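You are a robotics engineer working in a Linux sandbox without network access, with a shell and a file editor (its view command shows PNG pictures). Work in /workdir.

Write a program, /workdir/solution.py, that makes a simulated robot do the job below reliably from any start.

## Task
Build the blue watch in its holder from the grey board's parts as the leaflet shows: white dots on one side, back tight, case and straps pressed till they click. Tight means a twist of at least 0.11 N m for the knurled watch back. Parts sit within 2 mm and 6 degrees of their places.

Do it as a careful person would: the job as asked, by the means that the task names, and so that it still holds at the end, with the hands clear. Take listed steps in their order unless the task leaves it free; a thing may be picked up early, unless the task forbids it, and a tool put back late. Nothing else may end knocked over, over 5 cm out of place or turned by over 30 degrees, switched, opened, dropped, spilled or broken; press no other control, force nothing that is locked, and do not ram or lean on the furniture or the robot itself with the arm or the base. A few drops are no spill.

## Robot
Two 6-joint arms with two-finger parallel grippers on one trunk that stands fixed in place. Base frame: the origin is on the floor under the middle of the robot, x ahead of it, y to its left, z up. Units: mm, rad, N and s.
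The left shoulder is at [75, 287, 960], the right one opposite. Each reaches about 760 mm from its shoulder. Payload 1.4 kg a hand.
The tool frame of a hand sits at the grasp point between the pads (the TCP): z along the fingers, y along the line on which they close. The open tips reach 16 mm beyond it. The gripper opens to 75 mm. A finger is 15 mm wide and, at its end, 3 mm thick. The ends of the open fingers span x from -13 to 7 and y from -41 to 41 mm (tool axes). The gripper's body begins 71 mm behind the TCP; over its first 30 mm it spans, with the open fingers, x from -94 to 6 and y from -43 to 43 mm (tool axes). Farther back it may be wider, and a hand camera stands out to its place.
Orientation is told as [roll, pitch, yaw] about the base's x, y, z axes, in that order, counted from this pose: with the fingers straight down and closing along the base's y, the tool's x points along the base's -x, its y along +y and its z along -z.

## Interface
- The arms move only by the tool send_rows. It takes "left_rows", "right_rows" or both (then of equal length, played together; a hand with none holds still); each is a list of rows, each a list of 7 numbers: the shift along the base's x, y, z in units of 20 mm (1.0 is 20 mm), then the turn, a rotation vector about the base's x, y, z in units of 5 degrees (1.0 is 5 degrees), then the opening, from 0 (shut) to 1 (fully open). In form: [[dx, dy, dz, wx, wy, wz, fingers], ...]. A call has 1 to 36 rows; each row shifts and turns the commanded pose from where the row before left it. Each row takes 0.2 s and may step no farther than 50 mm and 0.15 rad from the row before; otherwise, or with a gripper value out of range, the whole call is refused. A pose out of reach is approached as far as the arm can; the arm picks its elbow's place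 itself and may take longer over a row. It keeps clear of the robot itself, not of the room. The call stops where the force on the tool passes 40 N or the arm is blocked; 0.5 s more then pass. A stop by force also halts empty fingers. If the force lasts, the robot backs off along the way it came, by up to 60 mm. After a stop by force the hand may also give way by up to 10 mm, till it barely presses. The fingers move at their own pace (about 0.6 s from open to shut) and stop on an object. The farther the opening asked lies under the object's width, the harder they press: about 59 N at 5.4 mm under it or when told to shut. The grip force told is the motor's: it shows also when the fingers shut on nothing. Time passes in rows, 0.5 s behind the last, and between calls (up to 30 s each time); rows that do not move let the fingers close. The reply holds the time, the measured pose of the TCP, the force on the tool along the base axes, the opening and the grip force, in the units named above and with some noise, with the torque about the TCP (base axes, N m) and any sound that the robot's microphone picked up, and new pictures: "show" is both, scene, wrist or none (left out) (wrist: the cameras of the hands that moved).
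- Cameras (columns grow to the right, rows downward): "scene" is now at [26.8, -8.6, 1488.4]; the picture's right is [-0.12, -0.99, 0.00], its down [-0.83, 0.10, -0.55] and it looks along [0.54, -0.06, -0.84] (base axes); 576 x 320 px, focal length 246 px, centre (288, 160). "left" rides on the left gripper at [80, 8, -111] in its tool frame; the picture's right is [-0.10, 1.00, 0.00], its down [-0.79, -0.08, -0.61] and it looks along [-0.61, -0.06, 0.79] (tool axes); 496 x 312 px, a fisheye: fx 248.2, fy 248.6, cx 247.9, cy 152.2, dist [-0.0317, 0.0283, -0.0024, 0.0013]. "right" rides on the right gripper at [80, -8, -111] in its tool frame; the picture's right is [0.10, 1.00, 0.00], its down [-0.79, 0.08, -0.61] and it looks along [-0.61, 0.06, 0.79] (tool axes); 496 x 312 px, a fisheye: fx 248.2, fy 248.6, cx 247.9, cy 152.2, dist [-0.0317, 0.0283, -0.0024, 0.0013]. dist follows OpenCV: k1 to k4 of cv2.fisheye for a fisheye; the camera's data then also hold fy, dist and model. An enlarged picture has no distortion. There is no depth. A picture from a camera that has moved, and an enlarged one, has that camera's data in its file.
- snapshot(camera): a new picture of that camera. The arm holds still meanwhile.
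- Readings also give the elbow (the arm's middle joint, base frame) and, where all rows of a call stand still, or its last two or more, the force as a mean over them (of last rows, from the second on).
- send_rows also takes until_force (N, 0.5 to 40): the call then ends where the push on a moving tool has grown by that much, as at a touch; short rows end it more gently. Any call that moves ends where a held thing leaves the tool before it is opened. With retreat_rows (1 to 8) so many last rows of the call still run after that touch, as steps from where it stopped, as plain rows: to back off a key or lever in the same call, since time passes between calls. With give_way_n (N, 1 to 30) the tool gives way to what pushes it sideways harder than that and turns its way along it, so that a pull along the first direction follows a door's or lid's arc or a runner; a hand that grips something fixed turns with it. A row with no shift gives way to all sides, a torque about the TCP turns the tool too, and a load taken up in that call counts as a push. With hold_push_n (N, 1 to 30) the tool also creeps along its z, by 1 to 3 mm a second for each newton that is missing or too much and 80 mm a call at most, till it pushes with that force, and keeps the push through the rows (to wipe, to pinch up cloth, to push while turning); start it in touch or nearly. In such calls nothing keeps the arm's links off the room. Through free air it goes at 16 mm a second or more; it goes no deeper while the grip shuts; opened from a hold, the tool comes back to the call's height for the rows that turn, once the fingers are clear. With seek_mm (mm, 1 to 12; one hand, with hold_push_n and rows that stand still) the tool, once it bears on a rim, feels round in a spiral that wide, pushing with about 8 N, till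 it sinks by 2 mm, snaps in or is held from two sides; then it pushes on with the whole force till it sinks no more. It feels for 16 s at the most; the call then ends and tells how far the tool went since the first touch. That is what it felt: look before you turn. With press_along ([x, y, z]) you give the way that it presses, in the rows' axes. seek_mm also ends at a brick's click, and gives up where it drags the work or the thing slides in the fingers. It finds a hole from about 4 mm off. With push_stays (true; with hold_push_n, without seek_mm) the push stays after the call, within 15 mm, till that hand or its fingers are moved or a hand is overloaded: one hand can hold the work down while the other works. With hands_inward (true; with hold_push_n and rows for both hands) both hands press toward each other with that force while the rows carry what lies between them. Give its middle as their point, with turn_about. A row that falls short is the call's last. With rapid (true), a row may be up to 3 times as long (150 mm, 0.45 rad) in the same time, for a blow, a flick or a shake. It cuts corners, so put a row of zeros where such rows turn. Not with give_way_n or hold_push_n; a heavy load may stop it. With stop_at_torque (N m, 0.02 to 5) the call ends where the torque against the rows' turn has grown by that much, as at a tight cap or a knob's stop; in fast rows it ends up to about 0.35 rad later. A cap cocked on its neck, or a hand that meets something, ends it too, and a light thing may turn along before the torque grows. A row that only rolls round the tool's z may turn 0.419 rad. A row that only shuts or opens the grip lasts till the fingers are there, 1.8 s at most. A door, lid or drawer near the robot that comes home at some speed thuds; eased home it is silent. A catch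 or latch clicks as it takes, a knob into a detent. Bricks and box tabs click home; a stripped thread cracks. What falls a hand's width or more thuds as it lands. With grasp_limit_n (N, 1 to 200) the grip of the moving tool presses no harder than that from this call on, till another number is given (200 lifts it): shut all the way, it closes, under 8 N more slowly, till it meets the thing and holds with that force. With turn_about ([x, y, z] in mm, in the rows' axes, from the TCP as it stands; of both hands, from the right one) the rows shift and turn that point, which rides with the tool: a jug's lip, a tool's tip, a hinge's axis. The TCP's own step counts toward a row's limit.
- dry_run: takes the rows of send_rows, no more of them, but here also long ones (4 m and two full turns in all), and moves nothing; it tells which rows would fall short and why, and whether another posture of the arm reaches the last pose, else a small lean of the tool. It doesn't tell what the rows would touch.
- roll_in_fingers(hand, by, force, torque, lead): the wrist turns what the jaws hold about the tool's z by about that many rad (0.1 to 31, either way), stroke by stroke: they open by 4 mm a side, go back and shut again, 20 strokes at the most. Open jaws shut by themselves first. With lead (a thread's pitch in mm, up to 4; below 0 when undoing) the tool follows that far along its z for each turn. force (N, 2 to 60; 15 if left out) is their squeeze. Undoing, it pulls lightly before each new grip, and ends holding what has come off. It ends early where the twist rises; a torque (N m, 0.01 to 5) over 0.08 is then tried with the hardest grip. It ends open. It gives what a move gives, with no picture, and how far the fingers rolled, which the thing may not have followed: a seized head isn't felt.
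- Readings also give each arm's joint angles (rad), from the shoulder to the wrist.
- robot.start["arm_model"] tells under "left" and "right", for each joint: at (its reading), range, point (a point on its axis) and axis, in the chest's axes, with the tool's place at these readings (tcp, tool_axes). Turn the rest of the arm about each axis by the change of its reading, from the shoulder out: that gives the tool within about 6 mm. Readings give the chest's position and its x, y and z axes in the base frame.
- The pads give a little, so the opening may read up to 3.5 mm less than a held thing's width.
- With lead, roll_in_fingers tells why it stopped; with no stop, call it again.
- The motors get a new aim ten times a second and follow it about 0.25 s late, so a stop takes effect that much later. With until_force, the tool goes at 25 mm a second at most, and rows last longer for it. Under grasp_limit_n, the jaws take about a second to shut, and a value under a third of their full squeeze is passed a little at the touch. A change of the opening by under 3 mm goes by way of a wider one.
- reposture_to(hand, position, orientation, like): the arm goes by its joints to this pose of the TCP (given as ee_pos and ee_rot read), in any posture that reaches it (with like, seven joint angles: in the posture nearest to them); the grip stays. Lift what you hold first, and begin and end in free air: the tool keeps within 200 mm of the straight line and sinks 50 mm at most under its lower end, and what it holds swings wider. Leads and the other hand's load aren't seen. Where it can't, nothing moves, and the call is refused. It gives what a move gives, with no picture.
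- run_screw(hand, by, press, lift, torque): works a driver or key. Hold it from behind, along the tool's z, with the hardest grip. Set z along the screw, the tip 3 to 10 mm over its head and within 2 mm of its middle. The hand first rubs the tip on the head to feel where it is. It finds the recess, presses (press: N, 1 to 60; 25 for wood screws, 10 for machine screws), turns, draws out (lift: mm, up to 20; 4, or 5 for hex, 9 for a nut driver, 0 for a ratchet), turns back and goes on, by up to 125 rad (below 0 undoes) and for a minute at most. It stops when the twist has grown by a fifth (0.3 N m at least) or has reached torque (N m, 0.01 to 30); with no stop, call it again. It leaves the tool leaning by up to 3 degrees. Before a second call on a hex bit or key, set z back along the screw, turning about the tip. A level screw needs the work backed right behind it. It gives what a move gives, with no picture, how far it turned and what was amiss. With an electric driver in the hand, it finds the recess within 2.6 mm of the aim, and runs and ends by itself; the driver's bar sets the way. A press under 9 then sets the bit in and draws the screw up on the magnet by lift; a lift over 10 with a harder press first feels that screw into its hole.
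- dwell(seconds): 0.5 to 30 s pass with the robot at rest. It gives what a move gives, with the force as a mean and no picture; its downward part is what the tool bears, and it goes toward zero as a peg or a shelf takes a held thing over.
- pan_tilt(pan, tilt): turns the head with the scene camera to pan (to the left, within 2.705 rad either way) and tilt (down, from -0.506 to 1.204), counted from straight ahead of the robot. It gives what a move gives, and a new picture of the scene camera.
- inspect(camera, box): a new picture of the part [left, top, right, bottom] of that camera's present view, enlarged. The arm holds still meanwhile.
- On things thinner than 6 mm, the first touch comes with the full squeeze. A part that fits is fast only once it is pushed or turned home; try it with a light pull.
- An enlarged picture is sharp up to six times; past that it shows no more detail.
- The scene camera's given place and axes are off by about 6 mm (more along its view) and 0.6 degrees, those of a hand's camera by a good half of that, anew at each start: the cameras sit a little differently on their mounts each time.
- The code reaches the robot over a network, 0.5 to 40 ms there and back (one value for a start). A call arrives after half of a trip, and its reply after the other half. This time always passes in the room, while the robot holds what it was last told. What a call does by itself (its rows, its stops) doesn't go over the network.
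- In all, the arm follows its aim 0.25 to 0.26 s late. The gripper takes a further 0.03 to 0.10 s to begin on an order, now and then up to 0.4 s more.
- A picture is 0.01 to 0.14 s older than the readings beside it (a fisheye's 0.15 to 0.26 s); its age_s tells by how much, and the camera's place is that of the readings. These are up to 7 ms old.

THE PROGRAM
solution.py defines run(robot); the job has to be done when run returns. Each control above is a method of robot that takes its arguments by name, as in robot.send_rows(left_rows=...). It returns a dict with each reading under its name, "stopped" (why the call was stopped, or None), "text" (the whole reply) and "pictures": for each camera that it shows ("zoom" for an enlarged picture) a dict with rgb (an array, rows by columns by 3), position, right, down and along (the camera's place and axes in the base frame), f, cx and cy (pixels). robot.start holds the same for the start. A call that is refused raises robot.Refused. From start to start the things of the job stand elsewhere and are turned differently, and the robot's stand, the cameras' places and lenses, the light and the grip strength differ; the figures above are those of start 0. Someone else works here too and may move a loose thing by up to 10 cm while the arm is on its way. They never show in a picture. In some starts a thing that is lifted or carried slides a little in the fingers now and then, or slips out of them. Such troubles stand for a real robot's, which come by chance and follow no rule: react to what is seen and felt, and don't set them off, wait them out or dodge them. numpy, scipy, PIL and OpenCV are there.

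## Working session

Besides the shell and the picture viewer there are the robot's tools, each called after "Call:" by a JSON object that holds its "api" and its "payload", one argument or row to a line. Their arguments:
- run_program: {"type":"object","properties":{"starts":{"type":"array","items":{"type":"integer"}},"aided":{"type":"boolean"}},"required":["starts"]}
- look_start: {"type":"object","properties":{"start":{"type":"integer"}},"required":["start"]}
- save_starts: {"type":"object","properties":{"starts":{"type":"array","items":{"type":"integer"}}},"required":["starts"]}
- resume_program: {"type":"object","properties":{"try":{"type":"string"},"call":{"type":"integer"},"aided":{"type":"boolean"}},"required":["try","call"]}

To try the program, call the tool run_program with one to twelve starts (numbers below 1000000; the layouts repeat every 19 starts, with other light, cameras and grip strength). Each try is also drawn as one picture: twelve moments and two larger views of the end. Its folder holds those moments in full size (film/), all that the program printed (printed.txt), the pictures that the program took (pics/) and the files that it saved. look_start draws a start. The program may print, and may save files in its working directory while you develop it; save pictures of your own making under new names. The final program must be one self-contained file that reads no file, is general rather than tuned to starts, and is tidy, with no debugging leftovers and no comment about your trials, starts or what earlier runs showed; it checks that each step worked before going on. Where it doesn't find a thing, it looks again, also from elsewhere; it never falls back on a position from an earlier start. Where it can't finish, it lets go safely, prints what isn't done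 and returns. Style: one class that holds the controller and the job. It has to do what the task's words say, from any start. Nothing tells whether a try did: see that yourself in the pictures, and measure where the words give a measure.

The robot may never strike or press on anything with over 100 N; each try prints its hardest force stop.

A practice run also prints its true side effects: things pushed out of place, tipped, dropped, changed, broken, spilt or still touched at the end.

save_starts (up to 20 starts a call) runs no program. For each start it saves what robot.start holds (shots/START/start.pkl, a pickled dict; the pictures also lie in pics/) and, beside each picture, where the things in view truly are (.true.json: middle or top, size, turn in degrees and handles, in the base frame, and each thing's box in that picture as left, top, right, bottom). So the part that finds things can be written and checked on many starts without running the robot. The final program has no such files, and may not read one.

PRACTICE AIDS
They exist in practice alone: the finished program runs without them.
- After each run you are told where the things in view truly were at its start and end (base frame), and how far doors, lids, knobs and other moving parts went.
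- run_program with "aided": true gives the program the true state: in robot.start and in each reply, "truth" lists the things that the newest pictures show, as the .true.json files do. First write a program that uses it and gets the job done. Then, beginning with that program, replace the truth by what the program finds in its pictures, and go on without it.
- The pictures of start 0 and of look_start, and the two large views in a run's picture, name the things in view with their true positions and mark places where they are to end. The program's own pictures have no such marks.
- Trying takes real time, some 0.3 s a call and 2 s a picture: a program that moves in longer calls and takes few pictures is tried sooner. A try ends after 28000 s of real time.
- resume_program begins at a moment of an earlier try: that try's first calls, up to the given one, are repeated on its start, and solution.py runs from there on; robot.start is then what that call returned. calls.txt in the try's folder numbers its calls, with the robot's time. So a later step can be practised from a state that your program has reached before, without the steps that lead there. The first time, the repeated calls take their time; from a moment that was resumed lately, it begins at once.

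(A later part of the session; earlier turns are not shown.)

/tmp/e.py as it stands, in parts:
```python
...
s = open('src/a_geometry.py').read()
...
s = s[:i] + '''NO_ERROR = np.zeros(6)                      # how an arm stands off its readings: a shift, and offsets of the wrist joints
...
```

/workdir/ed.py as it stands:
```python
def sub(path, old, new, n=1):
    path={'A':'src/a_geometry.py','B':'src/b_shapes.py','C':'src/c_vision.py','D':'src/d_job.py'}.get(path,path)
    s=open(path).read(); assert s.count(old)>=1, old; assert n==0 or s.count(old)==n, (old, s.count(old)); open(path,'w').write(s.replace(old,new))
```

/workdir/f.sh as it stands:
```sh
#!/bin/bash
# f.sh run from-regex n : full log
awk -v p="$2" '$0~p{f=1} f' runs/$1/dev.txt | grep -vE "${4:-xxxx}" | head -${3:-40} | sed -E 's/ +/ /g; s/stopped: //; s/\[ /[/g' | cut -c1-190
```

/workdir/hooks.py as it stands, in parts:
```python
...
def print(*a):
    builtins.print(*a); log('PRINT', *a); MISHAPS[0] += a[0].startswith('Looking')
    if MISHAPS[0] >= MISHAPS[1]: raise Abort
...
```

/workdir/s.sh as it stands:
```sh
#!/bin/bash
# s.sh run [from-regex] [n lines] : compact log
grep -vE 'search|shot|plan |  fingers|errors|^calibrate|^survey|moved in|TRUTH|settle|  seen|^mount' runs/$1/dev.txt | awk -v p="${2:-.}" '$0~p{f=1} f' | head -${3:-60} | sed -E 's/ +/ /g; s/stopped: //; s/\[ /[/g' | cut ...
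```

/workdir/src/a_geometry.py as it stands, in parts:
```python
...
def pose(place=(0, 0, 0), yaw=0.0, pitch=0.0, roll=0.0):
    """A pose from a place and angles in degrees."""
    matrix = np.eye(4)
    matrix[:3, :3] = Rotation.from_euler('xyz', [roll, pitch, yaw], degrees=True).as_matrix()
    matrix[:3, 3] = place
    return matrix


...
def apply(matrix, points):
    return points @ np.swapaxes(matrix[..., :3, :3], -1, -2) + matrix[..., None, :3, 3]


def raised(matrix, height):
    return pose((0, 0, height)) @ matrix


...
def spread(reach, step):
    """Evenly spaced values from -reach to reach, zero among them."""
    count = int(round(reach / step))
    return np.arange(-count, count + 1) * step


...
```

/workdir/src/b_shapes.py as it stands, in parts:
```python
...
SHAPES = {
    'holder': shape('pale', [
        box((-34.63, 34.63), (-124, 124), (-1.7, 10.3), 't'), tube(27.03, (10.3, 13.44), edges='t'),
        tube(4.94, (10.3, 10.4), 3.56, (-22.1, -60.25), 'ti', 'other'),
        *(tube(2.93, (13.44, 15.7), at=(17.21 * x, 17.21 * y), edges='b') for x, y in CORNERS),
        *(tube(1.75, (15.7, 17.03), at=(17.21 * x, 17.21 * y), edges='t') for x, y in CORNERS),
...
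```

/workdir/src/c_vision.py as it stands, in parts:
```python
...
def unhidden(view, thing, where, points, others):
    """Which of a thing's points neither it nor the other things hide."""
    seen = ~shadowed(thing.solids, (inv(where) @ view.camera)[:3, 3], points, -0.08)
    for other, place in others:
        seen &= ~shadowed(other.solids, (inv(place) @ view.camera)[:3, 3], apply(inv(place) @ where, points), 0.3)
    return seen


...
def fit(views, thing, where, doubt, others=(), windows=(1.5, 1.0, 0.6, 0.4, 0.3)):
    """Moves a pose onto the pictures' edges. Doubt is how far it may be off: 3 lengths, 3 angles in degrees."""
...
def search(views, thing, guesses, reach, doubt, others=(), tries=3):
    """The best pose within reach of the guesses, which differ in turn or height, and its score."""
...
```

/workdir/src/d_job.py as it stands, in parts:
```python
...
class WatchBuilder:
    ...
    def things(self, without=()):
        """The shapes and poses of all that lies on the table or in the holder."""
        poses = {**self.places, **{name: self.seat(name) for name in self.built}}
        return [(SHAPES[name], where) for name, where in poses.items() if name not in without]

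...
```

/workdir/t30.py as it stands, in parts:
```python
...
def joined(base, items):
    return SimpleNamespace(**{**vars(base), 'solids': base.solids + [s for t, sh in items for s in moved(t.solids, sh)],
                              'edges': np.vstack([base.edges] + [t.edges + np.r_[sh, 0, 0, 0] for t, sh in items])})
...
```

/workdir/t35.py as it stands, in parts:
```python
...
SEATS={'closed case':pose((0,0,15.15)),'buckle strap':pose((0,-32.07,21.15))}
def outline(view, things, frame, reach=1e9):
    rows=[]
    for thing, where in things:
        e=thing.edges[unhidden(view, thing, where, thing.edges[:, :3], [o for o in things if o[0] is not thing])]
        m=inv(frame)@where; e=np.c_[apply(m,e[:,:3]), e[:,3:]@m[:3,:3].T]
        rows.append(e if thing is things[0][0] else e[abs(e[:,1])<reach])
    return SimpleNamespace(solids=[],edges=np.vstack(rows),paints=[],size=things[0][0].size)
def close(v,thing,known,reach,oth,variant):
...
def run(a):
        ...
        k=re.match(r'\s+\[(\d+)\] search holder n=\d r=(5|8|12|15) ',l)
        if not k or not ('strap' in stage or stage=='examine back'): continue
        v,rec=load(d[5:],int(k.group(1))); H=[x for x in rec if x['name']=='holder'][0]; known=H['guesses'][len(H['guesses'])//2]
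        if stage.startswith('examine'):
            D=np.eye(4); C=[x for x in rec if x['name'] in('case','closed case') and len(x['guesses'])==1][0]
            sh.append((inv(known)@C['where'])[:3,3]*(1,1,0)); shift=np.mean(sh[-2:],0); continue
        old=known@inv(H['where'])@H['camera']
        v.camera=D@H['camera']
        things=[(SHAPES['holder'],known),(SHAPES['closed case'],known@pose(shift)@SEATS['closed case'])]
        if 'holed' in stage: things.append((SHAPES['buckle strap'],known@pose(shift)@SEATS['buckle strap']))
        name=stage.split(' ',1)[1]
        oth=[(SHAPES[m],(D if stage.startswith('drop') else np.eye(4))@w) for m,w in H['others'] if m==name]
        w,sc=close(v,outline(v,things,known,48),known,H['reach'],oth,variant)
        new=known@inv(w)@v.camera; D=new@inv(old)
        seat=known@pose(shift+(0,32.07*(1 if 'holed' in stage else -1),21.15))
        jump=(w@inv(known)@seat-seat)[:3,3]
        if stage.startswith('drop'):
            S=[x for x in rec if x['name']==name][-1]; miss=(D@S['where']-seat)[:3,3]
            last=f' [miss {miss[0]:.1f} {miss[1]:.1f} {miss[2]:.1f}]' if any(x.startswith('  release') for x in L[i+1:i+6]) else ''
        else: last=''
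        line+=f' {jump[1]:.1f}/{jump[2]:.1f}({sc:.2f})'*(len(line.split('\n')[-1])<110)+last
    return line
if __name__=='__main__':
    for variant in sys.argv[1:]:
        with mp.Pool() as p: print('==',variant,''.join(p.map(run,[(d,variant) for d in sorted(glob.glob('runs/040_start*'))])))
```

```bash
cd /workdir && cp -r src tmp/src_ctx9
python3 - <<'E'
from ed import sub
sub('C','''def search(views, thing, guesses, reach, doubt, others=(), tries=3):
    """The best pose within reach of the guesses, which differ in turn or height, and its score."""''','''def search(views, thing, guesses, reach, doubt, others=(), tries=3, window=1.5):
    """The best pose within reach of the guesses, which differ in turn or height, and its score.

    Window is how far from its place in a guess an edge is looked for.
    """''')
sub('C','''        where = fit(views, thing, where, doubt, others)
        best''','''        where = fit(views, thing, where, doubt, others, [w for w in (1.5, 1.0, 0.6, 0.4, 0.3) if w <= window])
        best''')
sub('C','def fit(views, thing, where, doubt, others=(), windows=(1.5, 1.0, 0.6, 0.4, 0.3)):','def fit(views, thing, where, doubt, others, windows):')
sub('C','(3, 3, 3, 0.01, 0.01, 0.01), windows=(1.0, 0.6, 0.4, 0.4))','(3, 3, 3, 0.01, 0.01, 0.01), (), (1.0, 0.6, 0.4, 0.4))')
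sub('C','''def finger_shift(''','''def joined(view, things):
    """The edges that some things show in a picture, as one thing in the frame of the first."""
    rows = []
    for thing, where in things:
        others = [other for other in things if other[0] is not thing]
        edges, frame = thing.edges[unhidden(view, thing, where, thing.edges[:, :3], others)], inv(things[0][1]) @ where
        rows.append(np.c_[apply(frame, edges[:, :3]), edges[:, 3:] @ frame[:3, :3].T])
    return SimpleNamespace(solids=[], edges=np.vstack(rows), paints=[], size=things[0][0].size)


def finger_shift(''')
E
cat > t37.py <<'E'
src=open('t35.py').read().split("if __name__")[0]
src=src.replace("things=[(SHAPES['holder'],known),(SHAPES['closed case'],known@pose(shift)@SEATS['closed case'])]","things=[(SHAPES['holder'],known),(SHAPES['bezel'],known@pose((0,0,13.44))),(SHAPES['case'],known@pose(shift+(0,0,15.15))),(SHAPES['back'],known@pose(shift+(0,0,24.71)))]")
src=src.replace("close(v,outline(v,things,known,48),known,H['reach'],oth,variant)","real(v,things,known,H['reach'],oth,variant)")
exec(src)
def real(v,things,known,reach,oth,variant):
    W=joined(v,things)
    if 'cut' in variant: W=outline(v,things,known,48)
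    if reach>5: return search([v],W,[raised(known,z) for z in spread(3,1)],reach,(2,2,1,.5,.5,.5),oth,4,1.0 if 'wide' in variant else .6)
    return search([v],W,[known],reach,(2,2,.15,.2,.2,.5),oth,1,.6)
for variant in sys.argv[1:]:
    with mp.Pool() as p: print('==',variant,''.join(p.map(run,[(d,variant) for d in sorted(glob.glob('runs/040_start*'))])))
E
time python3 t37.py all | grep -v press | cut -c1-220
```

```text
== all 
11 drop_in buckle strap:  1.7/0.4(0.79) -0.1/0.1(0.77) 0.0/0.1(0.79) 0.1/0.0(0.79) -0.3/0.1(0.80) [miss -0.9 -0.2 6.0] => True [ 0.1 0.6 1.8 0.6 -0.1 -1.9] 
11 drop_in holed strap:  3.2/-1.9(0.74) -0.4/-0.1(0.68) 0.1/-0.0(0.67) [miss -0.0 -2.0 5.0] => False [-0.2 -1.8 2.6 -0.7 -0.3 0.4] 
11 drop_in holed strap:  1.3/2.0(0.72) -0.6/-0.0(0.60) -0.0/-0.0(0.59) [miss 0.6 -0.1 6.6] => True [-0.1 0.1 1.8 -0.3 0.1 1.1] 
12 drop_in buckle strap:  -1.1/-0.3(0.81) -0.3/-0.3(0.75) 0.0/0.4(0.72) [miss -0.3 0.1 6.6] => True [-0. 0.5 1.7 0.3 -0.5 0.6] 
12 drop_in holed strap:  0.6/-0.9(0.82) 0.3/-0.0(0.83) -0.8/0.1(0.81) -0.3/0.0(0.82) 0.9/-0.1(0.81) -0.6/-0.0(0.81) [miss 0.1 1.0 8.7] => True [-0. -0.1 1.6 -1.4 -0.4 1.3] 
13 drop_in buckle strap:  2.0/1.0(0.79) -0.3/-0.2(0.80) -0.5/0.1(0.80) 0.0/0.2(0.80) [miss -0.9 -0.4 5.8] => True [-0.2 0.2 1.3 0.6 0.1 -1.9] 
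13 drop_in holed strap:  1.5/-2.1(0.66) 0.4/-0.1(0.60) -0.8/-0.1(0.60) -0.8/-0.1(0.61) -0.6/-0.1(0.60) -0.4/0.2(0.71) [miss 0.3 0.7 7.1] => True [-0.2 -0.1 1.8 -0.9 0.2 -0.2] 
16 drop_in buckle strap:  0.2/-1.0(0.79) -0.4/0.2(0.75) -0.4/0.2(0.76) 0.4/-0.3(0.75) -0.6/-0.1(0.76) -0.1/0.1(0.75) [miss -0.5 -0.1 8.2] => True [-0.2 0.7 1.7 0.8 -0. -0.5] 
17 drop_in buckle strap:  1.4/0.3(0.79) -0.4/0.0(0.77) -0.3/0.0(0.77) -0.1/-0.0(0.78) -1.0/0.1(0.72) -0.0/-0.0(0.73) [miss -0.1 -0.9 4.3] => True [-0.3 0.1 1.4 0.6 -0.1 0.7] 
17 drop_in holed strap:  -0.1/-1.2(0.75) -0.6/-0.0(0.65) -0.7/-0.0(0.67) -0.4/-0.1(0.68) 0.0/-0.1(0.67) -0.4/-0.0(0.67) [miss -0.1 -1.9 5.7] => False [-1.7 -3.7 4.3 -3.4 -0.9 -0.7] 
17 drop_in holed strap:  2.4/0.5(0.74) -0.7/0.0(0.68) -0.8/-0.1(0.64) -0.1/-0.0(0.66) 0.2/-0.1(0.66) 0.5/-0.0(0.66) [miss 0.6 -1.6 7.4] => False [-0.1 -2.4 4.4 -2.4 -1.1 0.8] 
17 drop_in holed strap:  2.0/-0.0(0.70) -1.7/-0.0(0.58) -0.1/0.1(0.59) [miss 0.2 0.4 7.2] => False [-0.2 -0.4 3.4 -1.5 -0.6 -2. ] 
17 drop_in holed strap:  1.0/0.1(0.65) 0.5/-0.0(0.59) -1.6/0.1(0.61) 0.6/0.0(0.54) -0.7/-0.0(0.62) 0.5/-0.0(0.52) [miss 0.5 -1.4 8.7] => False [ 0.7 -2.1 4.4 -3. -1. -0.1] 
17 drop_in holed strap:  1.3/-0.1(0.64) -1.7/-0.0(0.55) -0.1/0.0(0.61) [miss 0.2 0.6 6.5] => True [-0.4 -0.1 1.8 -0.4 -0.3 0.1] 
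18 drop_in buckle strap:  1.6/0.7(0.77) 0.0/-0.2(0.76) -0.5/-0.2(0.75) -0.6/0.1(0.77) -0.1/0.0(0.76) [miss -1.1 -1.0 5.0] => True [-0.3 0.6 1. -0. -0.3 -1.7] 
18 drop_in holed strap:  2.8/-0.7(0.74) -1.4/0.1(0.62) 0.8/-0.1(0.65) 0.1/-0.0(0.67) -0.6/-0.0(0.64) 0.6/0.1(0.69) [miss 0.8 0.9 7.3] => True [ 0.7 1.1 1. -0.5 0.2 -1.2] 
3 drop_in buckle strap:  1.9/1.0(0.78) 0.1/-0.4(0.78) -0.3/0.1(0.79) [miss -0.9 -0.4 5.1] => True [-0.4 -0.2 1.2 0.7 -0. 0.2] 
6 drop_in buckle strap:  1.7/0.0(0.77) -0.3/-0.1(0.79) -0.3/-0.0(0.79) [miss -0.4 -0.6 4.8] => True [ 0.1 0.7 1.4 0.5 -0.2 0.2] 
6 drop_in holed strap:  2.0/-2.4(0.79) -0.4/0.1(0.78) [miss 0.1 0.4 6.6] => True [ 0.1 -0.2 1.6 -0.7 -0.3 0.8] 
7 drop_in buckle strap:  1.9/0.5(0.78) 0.2/0.2(0.69) 0.1/-0.1(0.70) -0.8/0.0(0.76) 0.1/0.1(0.75) -0.3/-0.0(0.79) [miss -0.8 -0.7 5.1] => True [-0.1 0.2 1.4 0.7 -0.1 -1.7] 
9 drop_in buckle strap:  0.9/-0.6(0.81) -1.1/0.3(0.79) 0.8/-0.1(0.78) -0.3/0.1(0.79) [miss -0.0 0.3 7.6] => True [-0.1 0.3 1.5 0.8 -0.1 -1. ] 
9 drop_in holed strap:  1.2/-2.3(0.80) -1.0/-0.1(0.76) -0.2/0.0(0.73) [miss 0.2 1.1 7.1] => False [-0.6 -0.5 2.9 -1. -0.3 -0.6] 
9 drop_in holed strap:  1.7/0.3(0.79)
real	0m25.201s
user	0m42.842s
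sys	0m2.066s
```

```bash
cd /workdir && ./s.sh 040_start15 '^mount' 70 | cut -c1-170; grep -n "PRINT" runs/040_start15/dev.txt
```

```text
130:PRINT Looking again, since the left hand missed the case.
207:PRINT Looking again, since the left hand missed the case.
257:PRINT Looking again, since the right hand missed the case.
```

```bash
cd /workdir && sed -n '72,131p;232,258p' runs/040_start15/dev.txt | grep -v "plan " | sed -E 's/ +/ /g' | cut -c1-160
```

```text
 seen case [0. 0. 0.] rpy[0. 0. 0.]
 [18, 19] search bezel n=1 r=1.5 score 1.86 [402.47 70.1 796.25] rpy[ 0.1 0. -0.7] moved [-0.82 -0.14 0.68] 0.1s
 [18, 19] search bezel n=27 r=8 score 1.86 [402.46 70.11 796.26] rpy[ 0.1 0. -0.7] moved [-0.82 -0.13 -4.32] 3.8s
 RESULT True [-0.8 -0.1 0.7 0.1 0. -0. ] true (109, [409.0, 60.0, 798.0], 59.0, 0)
 TRUTH {'holder': (109, [410.0, 60.0, 793.0], -90.0, 0), 'bezel': (109, [409.0, 60.0, 798.0], 59.0, 0)}
mount case @call 109 t=186.6 real 206
take right case @call 113 t=200.6 real 217
 [20] search case n=49 r=25 score 1.98 [ 496.64 -495.08 781.96] rpy[ 0.1 -1.1 -122.4] moved [ 5.81 -4.15 1.96] 3.0s
 [21] search case n=9 r=8 score 1.95 [ 490.81 -490.57 779.52] rpy[ 0.1 -1.1 -122.5] moved [-0.02 0.37 -0.48] 0.8s
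 settle True in 2: miss [-0.15 0.11 0.16 0.5 -0.47 -0.01] F -0.1
 settle True in 4: miss [-0.48 0.22 0.43 0.52 -0.63 0.22] F 0.7
 held [ 4.62 0. 22.39] rpy[ 172.5 -7.2 -129.5] w 38.5 55.3 tool [ 499.87 -495.97 866.7 ] rpy[ -0.4 -10.7 -72.4] true (133, [510.0, -507.0, 848.0], 143.0, 1)
put_down @call 133 t=229.5 real 245
 [22] search case n=1 r=2.5 score 1.86 [335.64 99.43 809.28] rpy[ 0.4 -0.4 -19.3] moved [0.63 0.69 0.2 ] 0.7s
 release [335.54 99.97 786.53] rpy[ 0.1 -0.3 -15. ] F -0.4
 moved in release [-0.2 -0.4 -1.1 -0.1 0.1 0.1]
 [23] search case n=1 r=15 score 1.55 [343.04 100.08 780. ] rpy[ 0.1 -0. -15.6] moved [7.49 0.12 0. ] 0.3s
take right case @call 147 t=259.4 real 274
 [24] search case n=49 r=25 score 1.99 [336.07 100.07 785.57] rpy[ 0.6 0.1 -15.4] moved [-6.97 -0.01 5.57] 9.8s
 [25] search case n=9 r=8 score 1.98 [343. 99.84 780.37] rpy[ 0.6 -0. -15.4] moved [-0.03 -0.24 0.37] 2.2s
 settle True in 1: miss [-0.63 -0.57 -1.69 0.15 0.35 -0.04] F -0.5
 settle True in 4: miss [-0.41 -0.11 -0.33 0.36 0.26 -0.09] F 1.2
 held [ 4.96 0. 23.87] rpy[ 172.7 -6.7 -129.6] w 38.5 55.7 tool [337.48 100.8 868.03] rpy[-0.6 -9.7 34.7] true (168, [351.0, 91.0, 844.0], -110.0, 0)
put_down @call 168 t=295.8 real 317
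 [26] search case n=1 r=2.5 score 1.64 [336.36 101.29 811.02] rpy[ 0.4 -0.3 -16.5] moved [0.99 1. 0.56] 0.2s
 release [336.28 101.05 786.74] rpy[ 0.7 -0.4 -14.7] F 0.3
 moved in release [-0.3 -0.4 -0.1 -0.1 0. -0.1]
 [27] search case n=1 r=15 score 1.57 [343.34 100.8 780.01] rpy[ 0.1 -0. -18.6] moved [ 7.06 -0.25 0.01] 0.7s
take right case @call 185 t=323.2 real 348
 [28] search case n=49 r=25 score 1.98 [336.19 100.83 785.92] rpy[ 0.5 0.1 -18.3] moved [-7.16 0.04 5.9 ] 7.9s
 [29] search case n=9 r=8 score 1.98 [343.33 100.17 780.51] rpy[ 0.5 -0.1 -18.2] moved [-0.01 -0.62 0.5 ] 3.0s
 settle True in 4: miss [-0.43 -0.31 0.88 0.33 0.65 0.19] F -0.4
 settle True in 1: miss [0.21 0.45 0.34 0.52 0.52 0.19] F 0.2
 held [ 3.6 0. 21.53] rpy[ 172.6 -7.2 -129.7] w 38.9 55.7 tool [336.56 100.46 870.08] rpy[ -0.7 -10.6 31.9] true (205, [350.0, 90.0, 848.0], -108.0, 0)
put_down @call 205 t=360.4 real 386
 [30] search case n=1 r=2.5 score 1.88 [333.77 100.73 810.15] rpy[ 0.3 0. -15.3] moved [-0.09 0.27 -0.41] 0.2s
 release [335.98 104.78 788.72] rpy[ 0.8 -0.3 -15. ] F -0.7
 moved in release [-0. -0.4 -0.2 -0.1 0.1 0.2]
 [31] search case n=1 r=15 score 1.57 [344.12 105.21 780.01] rpy[ 0.1 -0. -15.8] moved [8.15 0.43 0.01] 0.1s
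take left case @call 221 t=386.7 real 411
 [32] search case n=49 r=25 score 1.96 [342.61 104.87 780.92] rpy[ 0.1 0.5 -15.7] moved [-1.51 -0.34 0.91] 8.7s
 [33] search case n=9 r=8 score 1.89 [344.71 104.25 780.42] rpy[ 0.2 0.3 -15.6] moved [ 0.58 -0.96 0.41] 2.3s
 settle True in 2: miss [-0.81 0.64 -1.62 0.19 0.26 0.1 ] F 2.5
 settle False in 3: miss [-0.92 0.6 -4.63 -0.25 0.21 -0.36] F 7.7
PRINT Looking again, since the left hand missed the case.
survey @call 240 t=415.4 real 439
mount case @call 416 t=740.6 real 817
take right case @call 416 t=740.6 real 820
 [64] search case n=49 r=25 score 1.95 [335.93 185.27 786.82] rpy[ 1.2 0.2 -15.3] moved [-8.53 0.56 6.82] 4.9s
 [65] search case n=9 r=8 score 1.90 [345.63 183.11 780.38] rpy[ 1.1 0.1 -15.4] moved [ 1.7 -1.6 0.38] 2.1s
 settle True in 1: miss [ 0.84 -0.17 -1.42 0.12 -0.43 -0.05] F 1.1
 settle True in 5: miss [ 0.23 -0.65 -0.79 -0.05 -0.03 -0.24] F 0.2
 held [ 8.55 0. 23.55] rpy[ 160.5 -15.8 -126.9] w 38.7 56.0 tool [336.24 182.7 865.87] rpy[ -0.4 -24.9 35.2] true (440, [350.0, 173.0, 840.0], -105.0, 0)
put_down @call 440 t=787.2 real 865
 [66] search case n=1 r=2.5 score 1.72 [334.37 179.35 810.32] rpy[1.1 0.3 0.1] moved [-0.07 0.5 0.64] 0.3s
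 release [338.54 183.37 787.55] rpy[ 1.5 0.1 -0. ] F 0.1
 moved in release [-1.8 2. 2.2 0.4 0.6 0.3]
 [67] search case n=1 r=15 score 1.69 [344.82 184.53 780.02] rpy[ 0.1 -0. -0.3] moved [6.28 1.17 0.02] 0.2s
take right case @call 458 t=818.6 real 893
 [68] search case n=49 r=25 score 1.93 [336.66 184.81 786.21] rpy[ 0. -0.8 -0.3] moved [-8.16 0.28 6.19] 2.9s
 [69] search case n=9 r=8 score 1.88 [343.91 184.45 780.01] rpy[-0.5 -0.3 -0.1] moved [-0.75 -0.08 -0.01] 0.8s
 settle True in 4: miss [-0.21 -1.05 -1.97 -1.04 0.21 -0.01] F 3.8
 settle False in 4: miss [-0.01 -1.13 -4.86 -1.26 0.16 0.09] F 6.3
PRINT Looking again, since the right hand missed the case.
ABORT
```

```bash
cd /workdir && python3 - <<'E'
import re,glob
import numpy as np
E=[];P=[]
for d in sorted(glob.glob('runs/040_start*')):
    L=open(d+'/dev.txt').read().split('\n'); out=[]; prev=None
    for i,l in enumerate(L):
        if l.startswith('put_down'):
            blk=L[i:i+12]
            r=[m for m in blk if m.startswith('  release')]; s=[m for m in blk if re.search(r'search .* n=1 r=15',m)]
            if not r or not s: continue
            p=[float(x) for x in re.search(r'\[(.*?)\]',r[0]).group(1).split()]; mv=[float(x) for x in re.search(r'moved \[(.*?)\]',s[0]).group(1).split()]
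            e=np.array([mv[0],mv[1],780-p[2]]); E.append(e)
            if prev is not None: P.append(e-prev)
            prev=e
            out.append(f"{s[0].split('search ')[1][:2]}({p[0]:.0f},{p[1]:.0f}) {mv[0]:.0f},{mv[1]:.0f},{780-p[2]:.0f}")
    print(d[14:],' '.join(out[:9]))
print(np.sqrt((np.array(E)**2).mean(0)),np.abs(E).max(0),np.sqrt((np.array(P)**2).mean(0)),np.abs(P).max(0))
E
```

```text
10 be(378,-77) -15,16,-6 ca(398,-80) 11,6,-2 di(378,-77) -14,15,-4 ri(378,-79) -16,18,-2 ba(379,-79) -15,15,-2 ba(381,-82) 5,-3,-19
11 be(406,139) 1,-0,-6 ca(406,83) 3,-0,-3 di(404,40) 3,-0,-4 ba(406,42) 2,-1,-3 bu(408,95) 2,0,-7 ho(406,36) 3,-1,-6
12 be(414,187) 10,-9,-8 ca(401,187) 7,-9,-6 di(417,186) 9,-9,-5 ri(415,187) 11,-9,-7 ba(414,186) 9,-10,-5 bu(392,59) 8,-7,-4 ho(387,-6) 7,-7,-4
13 be(406,2) 3,1,-5 ca(397,21) 2,3,-5 di(406,2) 3,2,-7 ba(407,2) 2,0,-4 bu(395,76) 2,2,-7 ho(397,-4) 1,1,-7
15 be(336,123) 5,-2,-7 ca(336,100) 7,0,-7 ca(336,101) 7,-0,-7 ca(336,105) 8,0,-9 ca(337,102) 6,0,-7 ca(340,105) 5,1,-8 ca(338,184) 7,0,-8 ca(339,183) 6,1,-8
16 be(367,182) -1,1,-7 ca(372,188) -1,0,-5 di(368,-159) 1,-0,-2 ri(370,-159) -0,-0,-3 ba(368,182) -2,2,-5 bu(351,-150) -0,-0,-3 ho(345,16) 0,1,-6
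17 di(347,103) 0,4,-6 bu(347,155) 3,4,-6 ho(347,187) 2,2,-10
18 di(351,62) 2,-4,-6 bu(342,55) 3,-1,-4 ho(341,168) 1,-5,-7
3 be(396,1) -2,-1,-5 ca(410,1) 0,-2,-6 di(397,0) -1,-1,-5 ri(395,2) -1,-1,-5 ba(396,1) -1,-1,-4 bu(399,2) -1,-0,-5 ho(388,-25) -2,1,-6
6 be(340,-77) 2,-1,-5 ca(339,-79) 2,-1,-4 di(340,-79) 1,-1,-4 ri(341,-79) 2,-2,-5 ba(343,-77) 0,-2,-3 bu(341,-84) 1,-2,-3 ho(341,-83) 1,-2,-6
7 be(392,62) 2,-0,-5 ca(389,103) 3,-2,-5 di(389,62) 2,-2,-6 ba(389,59) 2,-2,-3 bu(392,58) 3,0,-7 ho(395,-20) 2,-0,-4 ho(388,-26) 2,0,-6 ho(390,-24) 1,1,-4 ho(391,-22) 2,0,-4
9 be(410,-57) 3,-1,-2 ca(407,-58) 3,0,-3 di(406,-60) 3,-0,-1 ri(392,-60) 4,-1,-3 ba(408,-59) 3,-1,-2 bu(394,-59) 3,-0,-1 ho(386,-22) 3,-1,-3 ho(386,134) 5,4,-7
[5.3876053  4.74203488 5.721135  ] [16.4  17.94 19.02] [5.37862593 3.0661419  2.87706073] [26.83 17.84 17.19]
```

```bash
cd /workdir && for s in 10 12 15 11; do echo "== $s"; awk '/^mount bezel/{exit} /search (board|holder)|errors|fingers/' runs/040_start$s/dev.txt | sed -E 's/ +/ /g' | cut -c1-130 | grep -v "n=60"; grep -A6 -m2 -E "^take right (bezel|case)" runs/040_start$s/dev.txt | grep -E "n=(17|49|7) r=25|r=25" | sed -E 's/ +/ /g' | cut -c1-130; done; ./f.sh 040_start10 '^take right bezel' 14 'plan|settle'
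```

```text
== 10
 [2] search holder n=1 r=6 score 2.00 [422.32 97.36 782.29] rpy[-0. -0.5 -0.3] moved [-0.16 1.68 0.16] 0.2s
 [2] search holder n=1 r=6 score 1.64 [422.33 97.55 782.27] rpy[ -0. 0.5 179.7] moved [-0.14 1.87 0.15] 0.1s
 [3] search board n=1 r=6 score 1.49 [ 468.75 -251.69 780.33] rpy[ 0. -0. 0.9] moved [-1.11 0.15 -0.01] 0.1s
 [3] search board n=1 r=6 score 1.25 [ 474.19 -251.65 780.35] rpy[ 0.1 0.1 -178.9] moved [4.33 0.19 0. ] 0.1s
 fingers [ 1.19 2.4 -4.2 ] 0.94
 [4] search holder n=25 r=40 score 2.17 [415.78 108.2 780.96] rpy[ 1.4 -2. -2.4] moved [-6.54 10.84 -1.33] 5.5s
 errors [16.36 -5.08 1.26 0.78 -1.39 2.63] mount [ 81.09 10.56 -113.38]
 fingers [ 6.1 0.37 -10.25] 0.86
 [5] search board n=25 r=40 score 1.70 [ 434.78 -234.21 775.72] rpy[-2.7 -0.1 -3.4] moved [-33.97 17.48 -4.61] 2.2s
 errors [ 36.18 -33.54 2.93 -0.22 4.03 3.06] mount [ 84.29 -6.6 -117.81]
 [8] search bezel n=7 r=25 score 1.95 [ 540.89 -175.57 787.53] rpy[2.7 6.2 1.1] moved [13.66 -8.67 -6.81] 5.3s
 [19] search case n=49 r=25 score 1.93 [ 384.58 -242.01 784.7 ] rpy[-1. -9.8 30.2] moved [17.43 -1.63 4.7 ] 9.6s
== 12
 [2] search holder n=1 r=6 score 2.14 [456.2 13.61 781.46] rpy[ 0. 0.4 -0.4] moved [ 0.26 -0.02 -0.23] 0.4s
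 [2] search holder n=1 r=6 score 1.77 [456.19 13.58 781.47] rpy[ -0.1 -0.4 179.6] moved [ 0.25 -0.05 -0.22] 0.2s
 [3] search board n=1 r=6 score 1.89 [ 500.92 -263.16 779.42] rpy[0.1 0.3 2. ] moved [-0.26 1.74 -0.12] 0.1s
 [3] search board n=1 r=6 score 1.44 [ 501.34 -263.04 779.44] rpy[ -0. -0.2 -178. ] moved [ 0.16 1.86 -0.09] 0.0s
 fingers [-1.38 -2.1 1.59] 0.81
 [4] search holder n=25 r=40 score 2.18 [451.6 12.72 777.74] rpy[-0.9 4.4 4.8] moved [-4.61 -0.89 -3.72] 5.4s
 errors [-14.97 -0.19 1.24 -2.17 1.34 -6.05] mount [ 78.27 6.27 -107.13]
 fingers [-2.16 -1.88 3.12] 0.83
 [5] search board n=25 r=40 score 2.14 [ 518.9 -266.79 790.53] rpy[ 1.3 -5.2 -1.2] moved [17.98 -3.63 11.11] 2.1s
 errors [14.45 7.21 -3.01 5.31 0.11 3.26] mount [ 78.15 -8.65 -107.49]
 [8] search bezel n=7 r=25 score 1.91 [ 553.67 -174.17 795. ] rpy[ 0.3 -0.5 2. ] moved [0.11 4.47 1.61] 3.8s
 [18] search case n=49 r=25 score 1.93 [ 599.18 -539.51 782.8 ] rpy[ 0. -0.5 -85.9] moved [ 7.44 -3.31 2.8 ] 5.9s
== 15
 [2] search holder n=1 r=6 score 2.15 [403.28 70.24 782.14] rpy[ 0.1 0.2 -0.7] moved [-0.11 -0.17 0.08] 1.1s
 [2] search holder n=1 r=6 score 1.80 [403.28 70.22 782.14] rpy[ -0.1 -0.2 179.3] moved [-0.11 -0.19 0.08] 0.7s
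 [3] search board n=1 r=6 score 1.95 [ 448.43 -214.44 779.57] rpy[0.2 0.2 5.6] moved [-0.37 -0.6 -0.13] 0.3s
 [3] search board n=1 r=6 score 1.57 [ 448.71 -214.55 779.63] rpy[ -0.1 -0.1 -174.4] moved [-0.09 -0.71 -0.07] 0.2s
 fingers [ 5.03 2.19 -4.27] 0.86
 [4] search holder n=25 r=40 score 1.86 [412.89 47.19 787.29] rpy[-2.4 -1.3 1.2] moved [ 9.61 -23.04 5.15] 9.6s
 errors [ 2.19 10.64 -0.38 2.69 0.85 -2.28] mount [ 85.85 10.25 -113.54]
 fingers [0.21 0.31 1.05] 0.88
 [5] search board n=25 r=40 score 2.12 [ 465.65 -220.8 784.34] rpy[ 0.1 -2.8 4.2] moved [17.22 -6.36 4.77] 3.2s
 errors [ 0.22 7.18 -0.27 2.78 0.69 1.23] mount [ 81.17 -7.98 -109.54]
 [8] search bezel n=7 r=25 score 1.94 [ 493.51 -122.54 796.6 ] rpy[-0.7 -0. 5.6] moved [-2.07 1.72 3.05] 0.8s
 [20] search case n=49 r=25 score 1.98 [ 496.64 -495.08 781.96] rpy[ 0.1 -1.1 -122.4] moved [ 5.81 -4.15 1.96] 3.0s
== 11
 [2] search holder n=1 r=6 score 2.09 [473.65 170.65 782.26] rpy[-0. -0.2 -0.5] moved [-0.04 0.72 0.15] 0.4s
 [2] search holder n=1 r=6 score 1.70 [473.64 170.6 782.26] rpy[ -0. 0.2 179.5] moved [-0.05 0.67 0.16] 0.4s
 [3] search board n=1 r=6 score 1.92 [ 515.84 -121.02 780.05] rpy[ 0.3 -0.2 2.3] moved [-0.3 0.18 0. ] 0.4s
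 [3] search board n=1 r=6 score 1.54 [ 515.84 -121.03 780.05] rpy[ -0.3 0.2 -177.6] moved [-0.3 0.17 0. ] 0.3s
 fingers [-5.55 1.1 8.75] 0.86
 [4] search holder n=25 r=40 score 2.16 [464.35 161.95 780.88] rpy[ 1.6 -1.7 0.4] moved [-9.3 -8.69 -1.37] 10.5s
 errors [21.28 16.59 0.48 1.57 -2.05 -0.55] mount [ 75.18 8.2 -100.5 ]
 fingers [ 2.57 0.43 -3.68] 0.84
 [5] search board n=25 r=40 score 2.11 [ 505.56 -128.16 777.89] rpy[ 0.6 -0.1 3.1] moved [-10.28 -7.13 -2.16] 3.9s
 errors [10.87 11.02 2.51 0.3 -0.78 -0.56] mount [ 82.28 -7.99 -114.43]
 [8] search bezel n=7 r=25 score 1.93 [566.52 -33.26 796.04] rpy[ 0.1 -0. 2.3] moved [-2.02 0.69 2. ] 1.4s
 [18] search case n=49 r=25 score 2.00 [ 434.07 -355.51 780.97] rpy[ -0.9 -0. -31.1] moved [-0.25 -1.3 0.97] 5.1s
take right bezel @call 21 t=52.9 real 76
 [8] search bezel n=7 r=25 score 1.95 [540.89 -175.57 787.53] rpy[2.7 6.2 1.1] moved [13.66 -8.67 -6.81] 5.3s
 [9] search bezel n=3 r=8 score 1.94 [544.93 -178.94 788.27] rpy[2.7 6.4 1.1] moved [4.04 -3.37 0.74] 1.3s
 held [-0.61 0. 16.94] rpy[173.7 0.1 90. ] w 40.9 56.1 tool [545.88 -178.57 859.47] rpy[4. 0.8 121.1] true (40, [511.0, -149.0, 851.0], -89.0, 1)
put_down @call 40 t=87.7 real 121
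 [10] search bezel n=1 r=2.5 score 1.92 [375.58 -79.87 808.34] rpy[-0.8 -0.7 45.1] moved [-0.79 1.08 0.76] 0.2s
 release [378.13 -77.02 786.42] rpy[-0.9 -0.6 45. ] F -0.8
 moved in release [-0.5 -0. -0.1 -0.1 0.1 0.1]
 [11] search bezel n=1 r=15 score 1.26 [362.75 -61.44 780.02] rpy[-0. -0. 45.] moved [-15.38 15.59 0.02] 0.2s
take left bezel @call 58 t=121.0 real 150
 [12] search bezel n=7 r=25 score 1.97 [358.48 -58.53 784.22] rpy[-0.8 -0.5 45. ] moved [-4.27 2.91 4.21] 0.6s
 [13] search bezel n=3 r=8 score 1.98 [362.56 -61.58 779.92] rpy[-0.9 -0.4 45. ] moved [-0.19 -0.14 -0.1 ] 0.5s
 held [1.38 0. 16.63] rpy[-179.8 0.4 90. ] w 40.4 56.3 tool [360.51 -59.03 865.05] rpy[-0.3 -0.3 0.2] true (75, [351.0, -45.0, 847.0], 105.0, 0)
drop_in bezel @call 75 t=147.2 real 169
```

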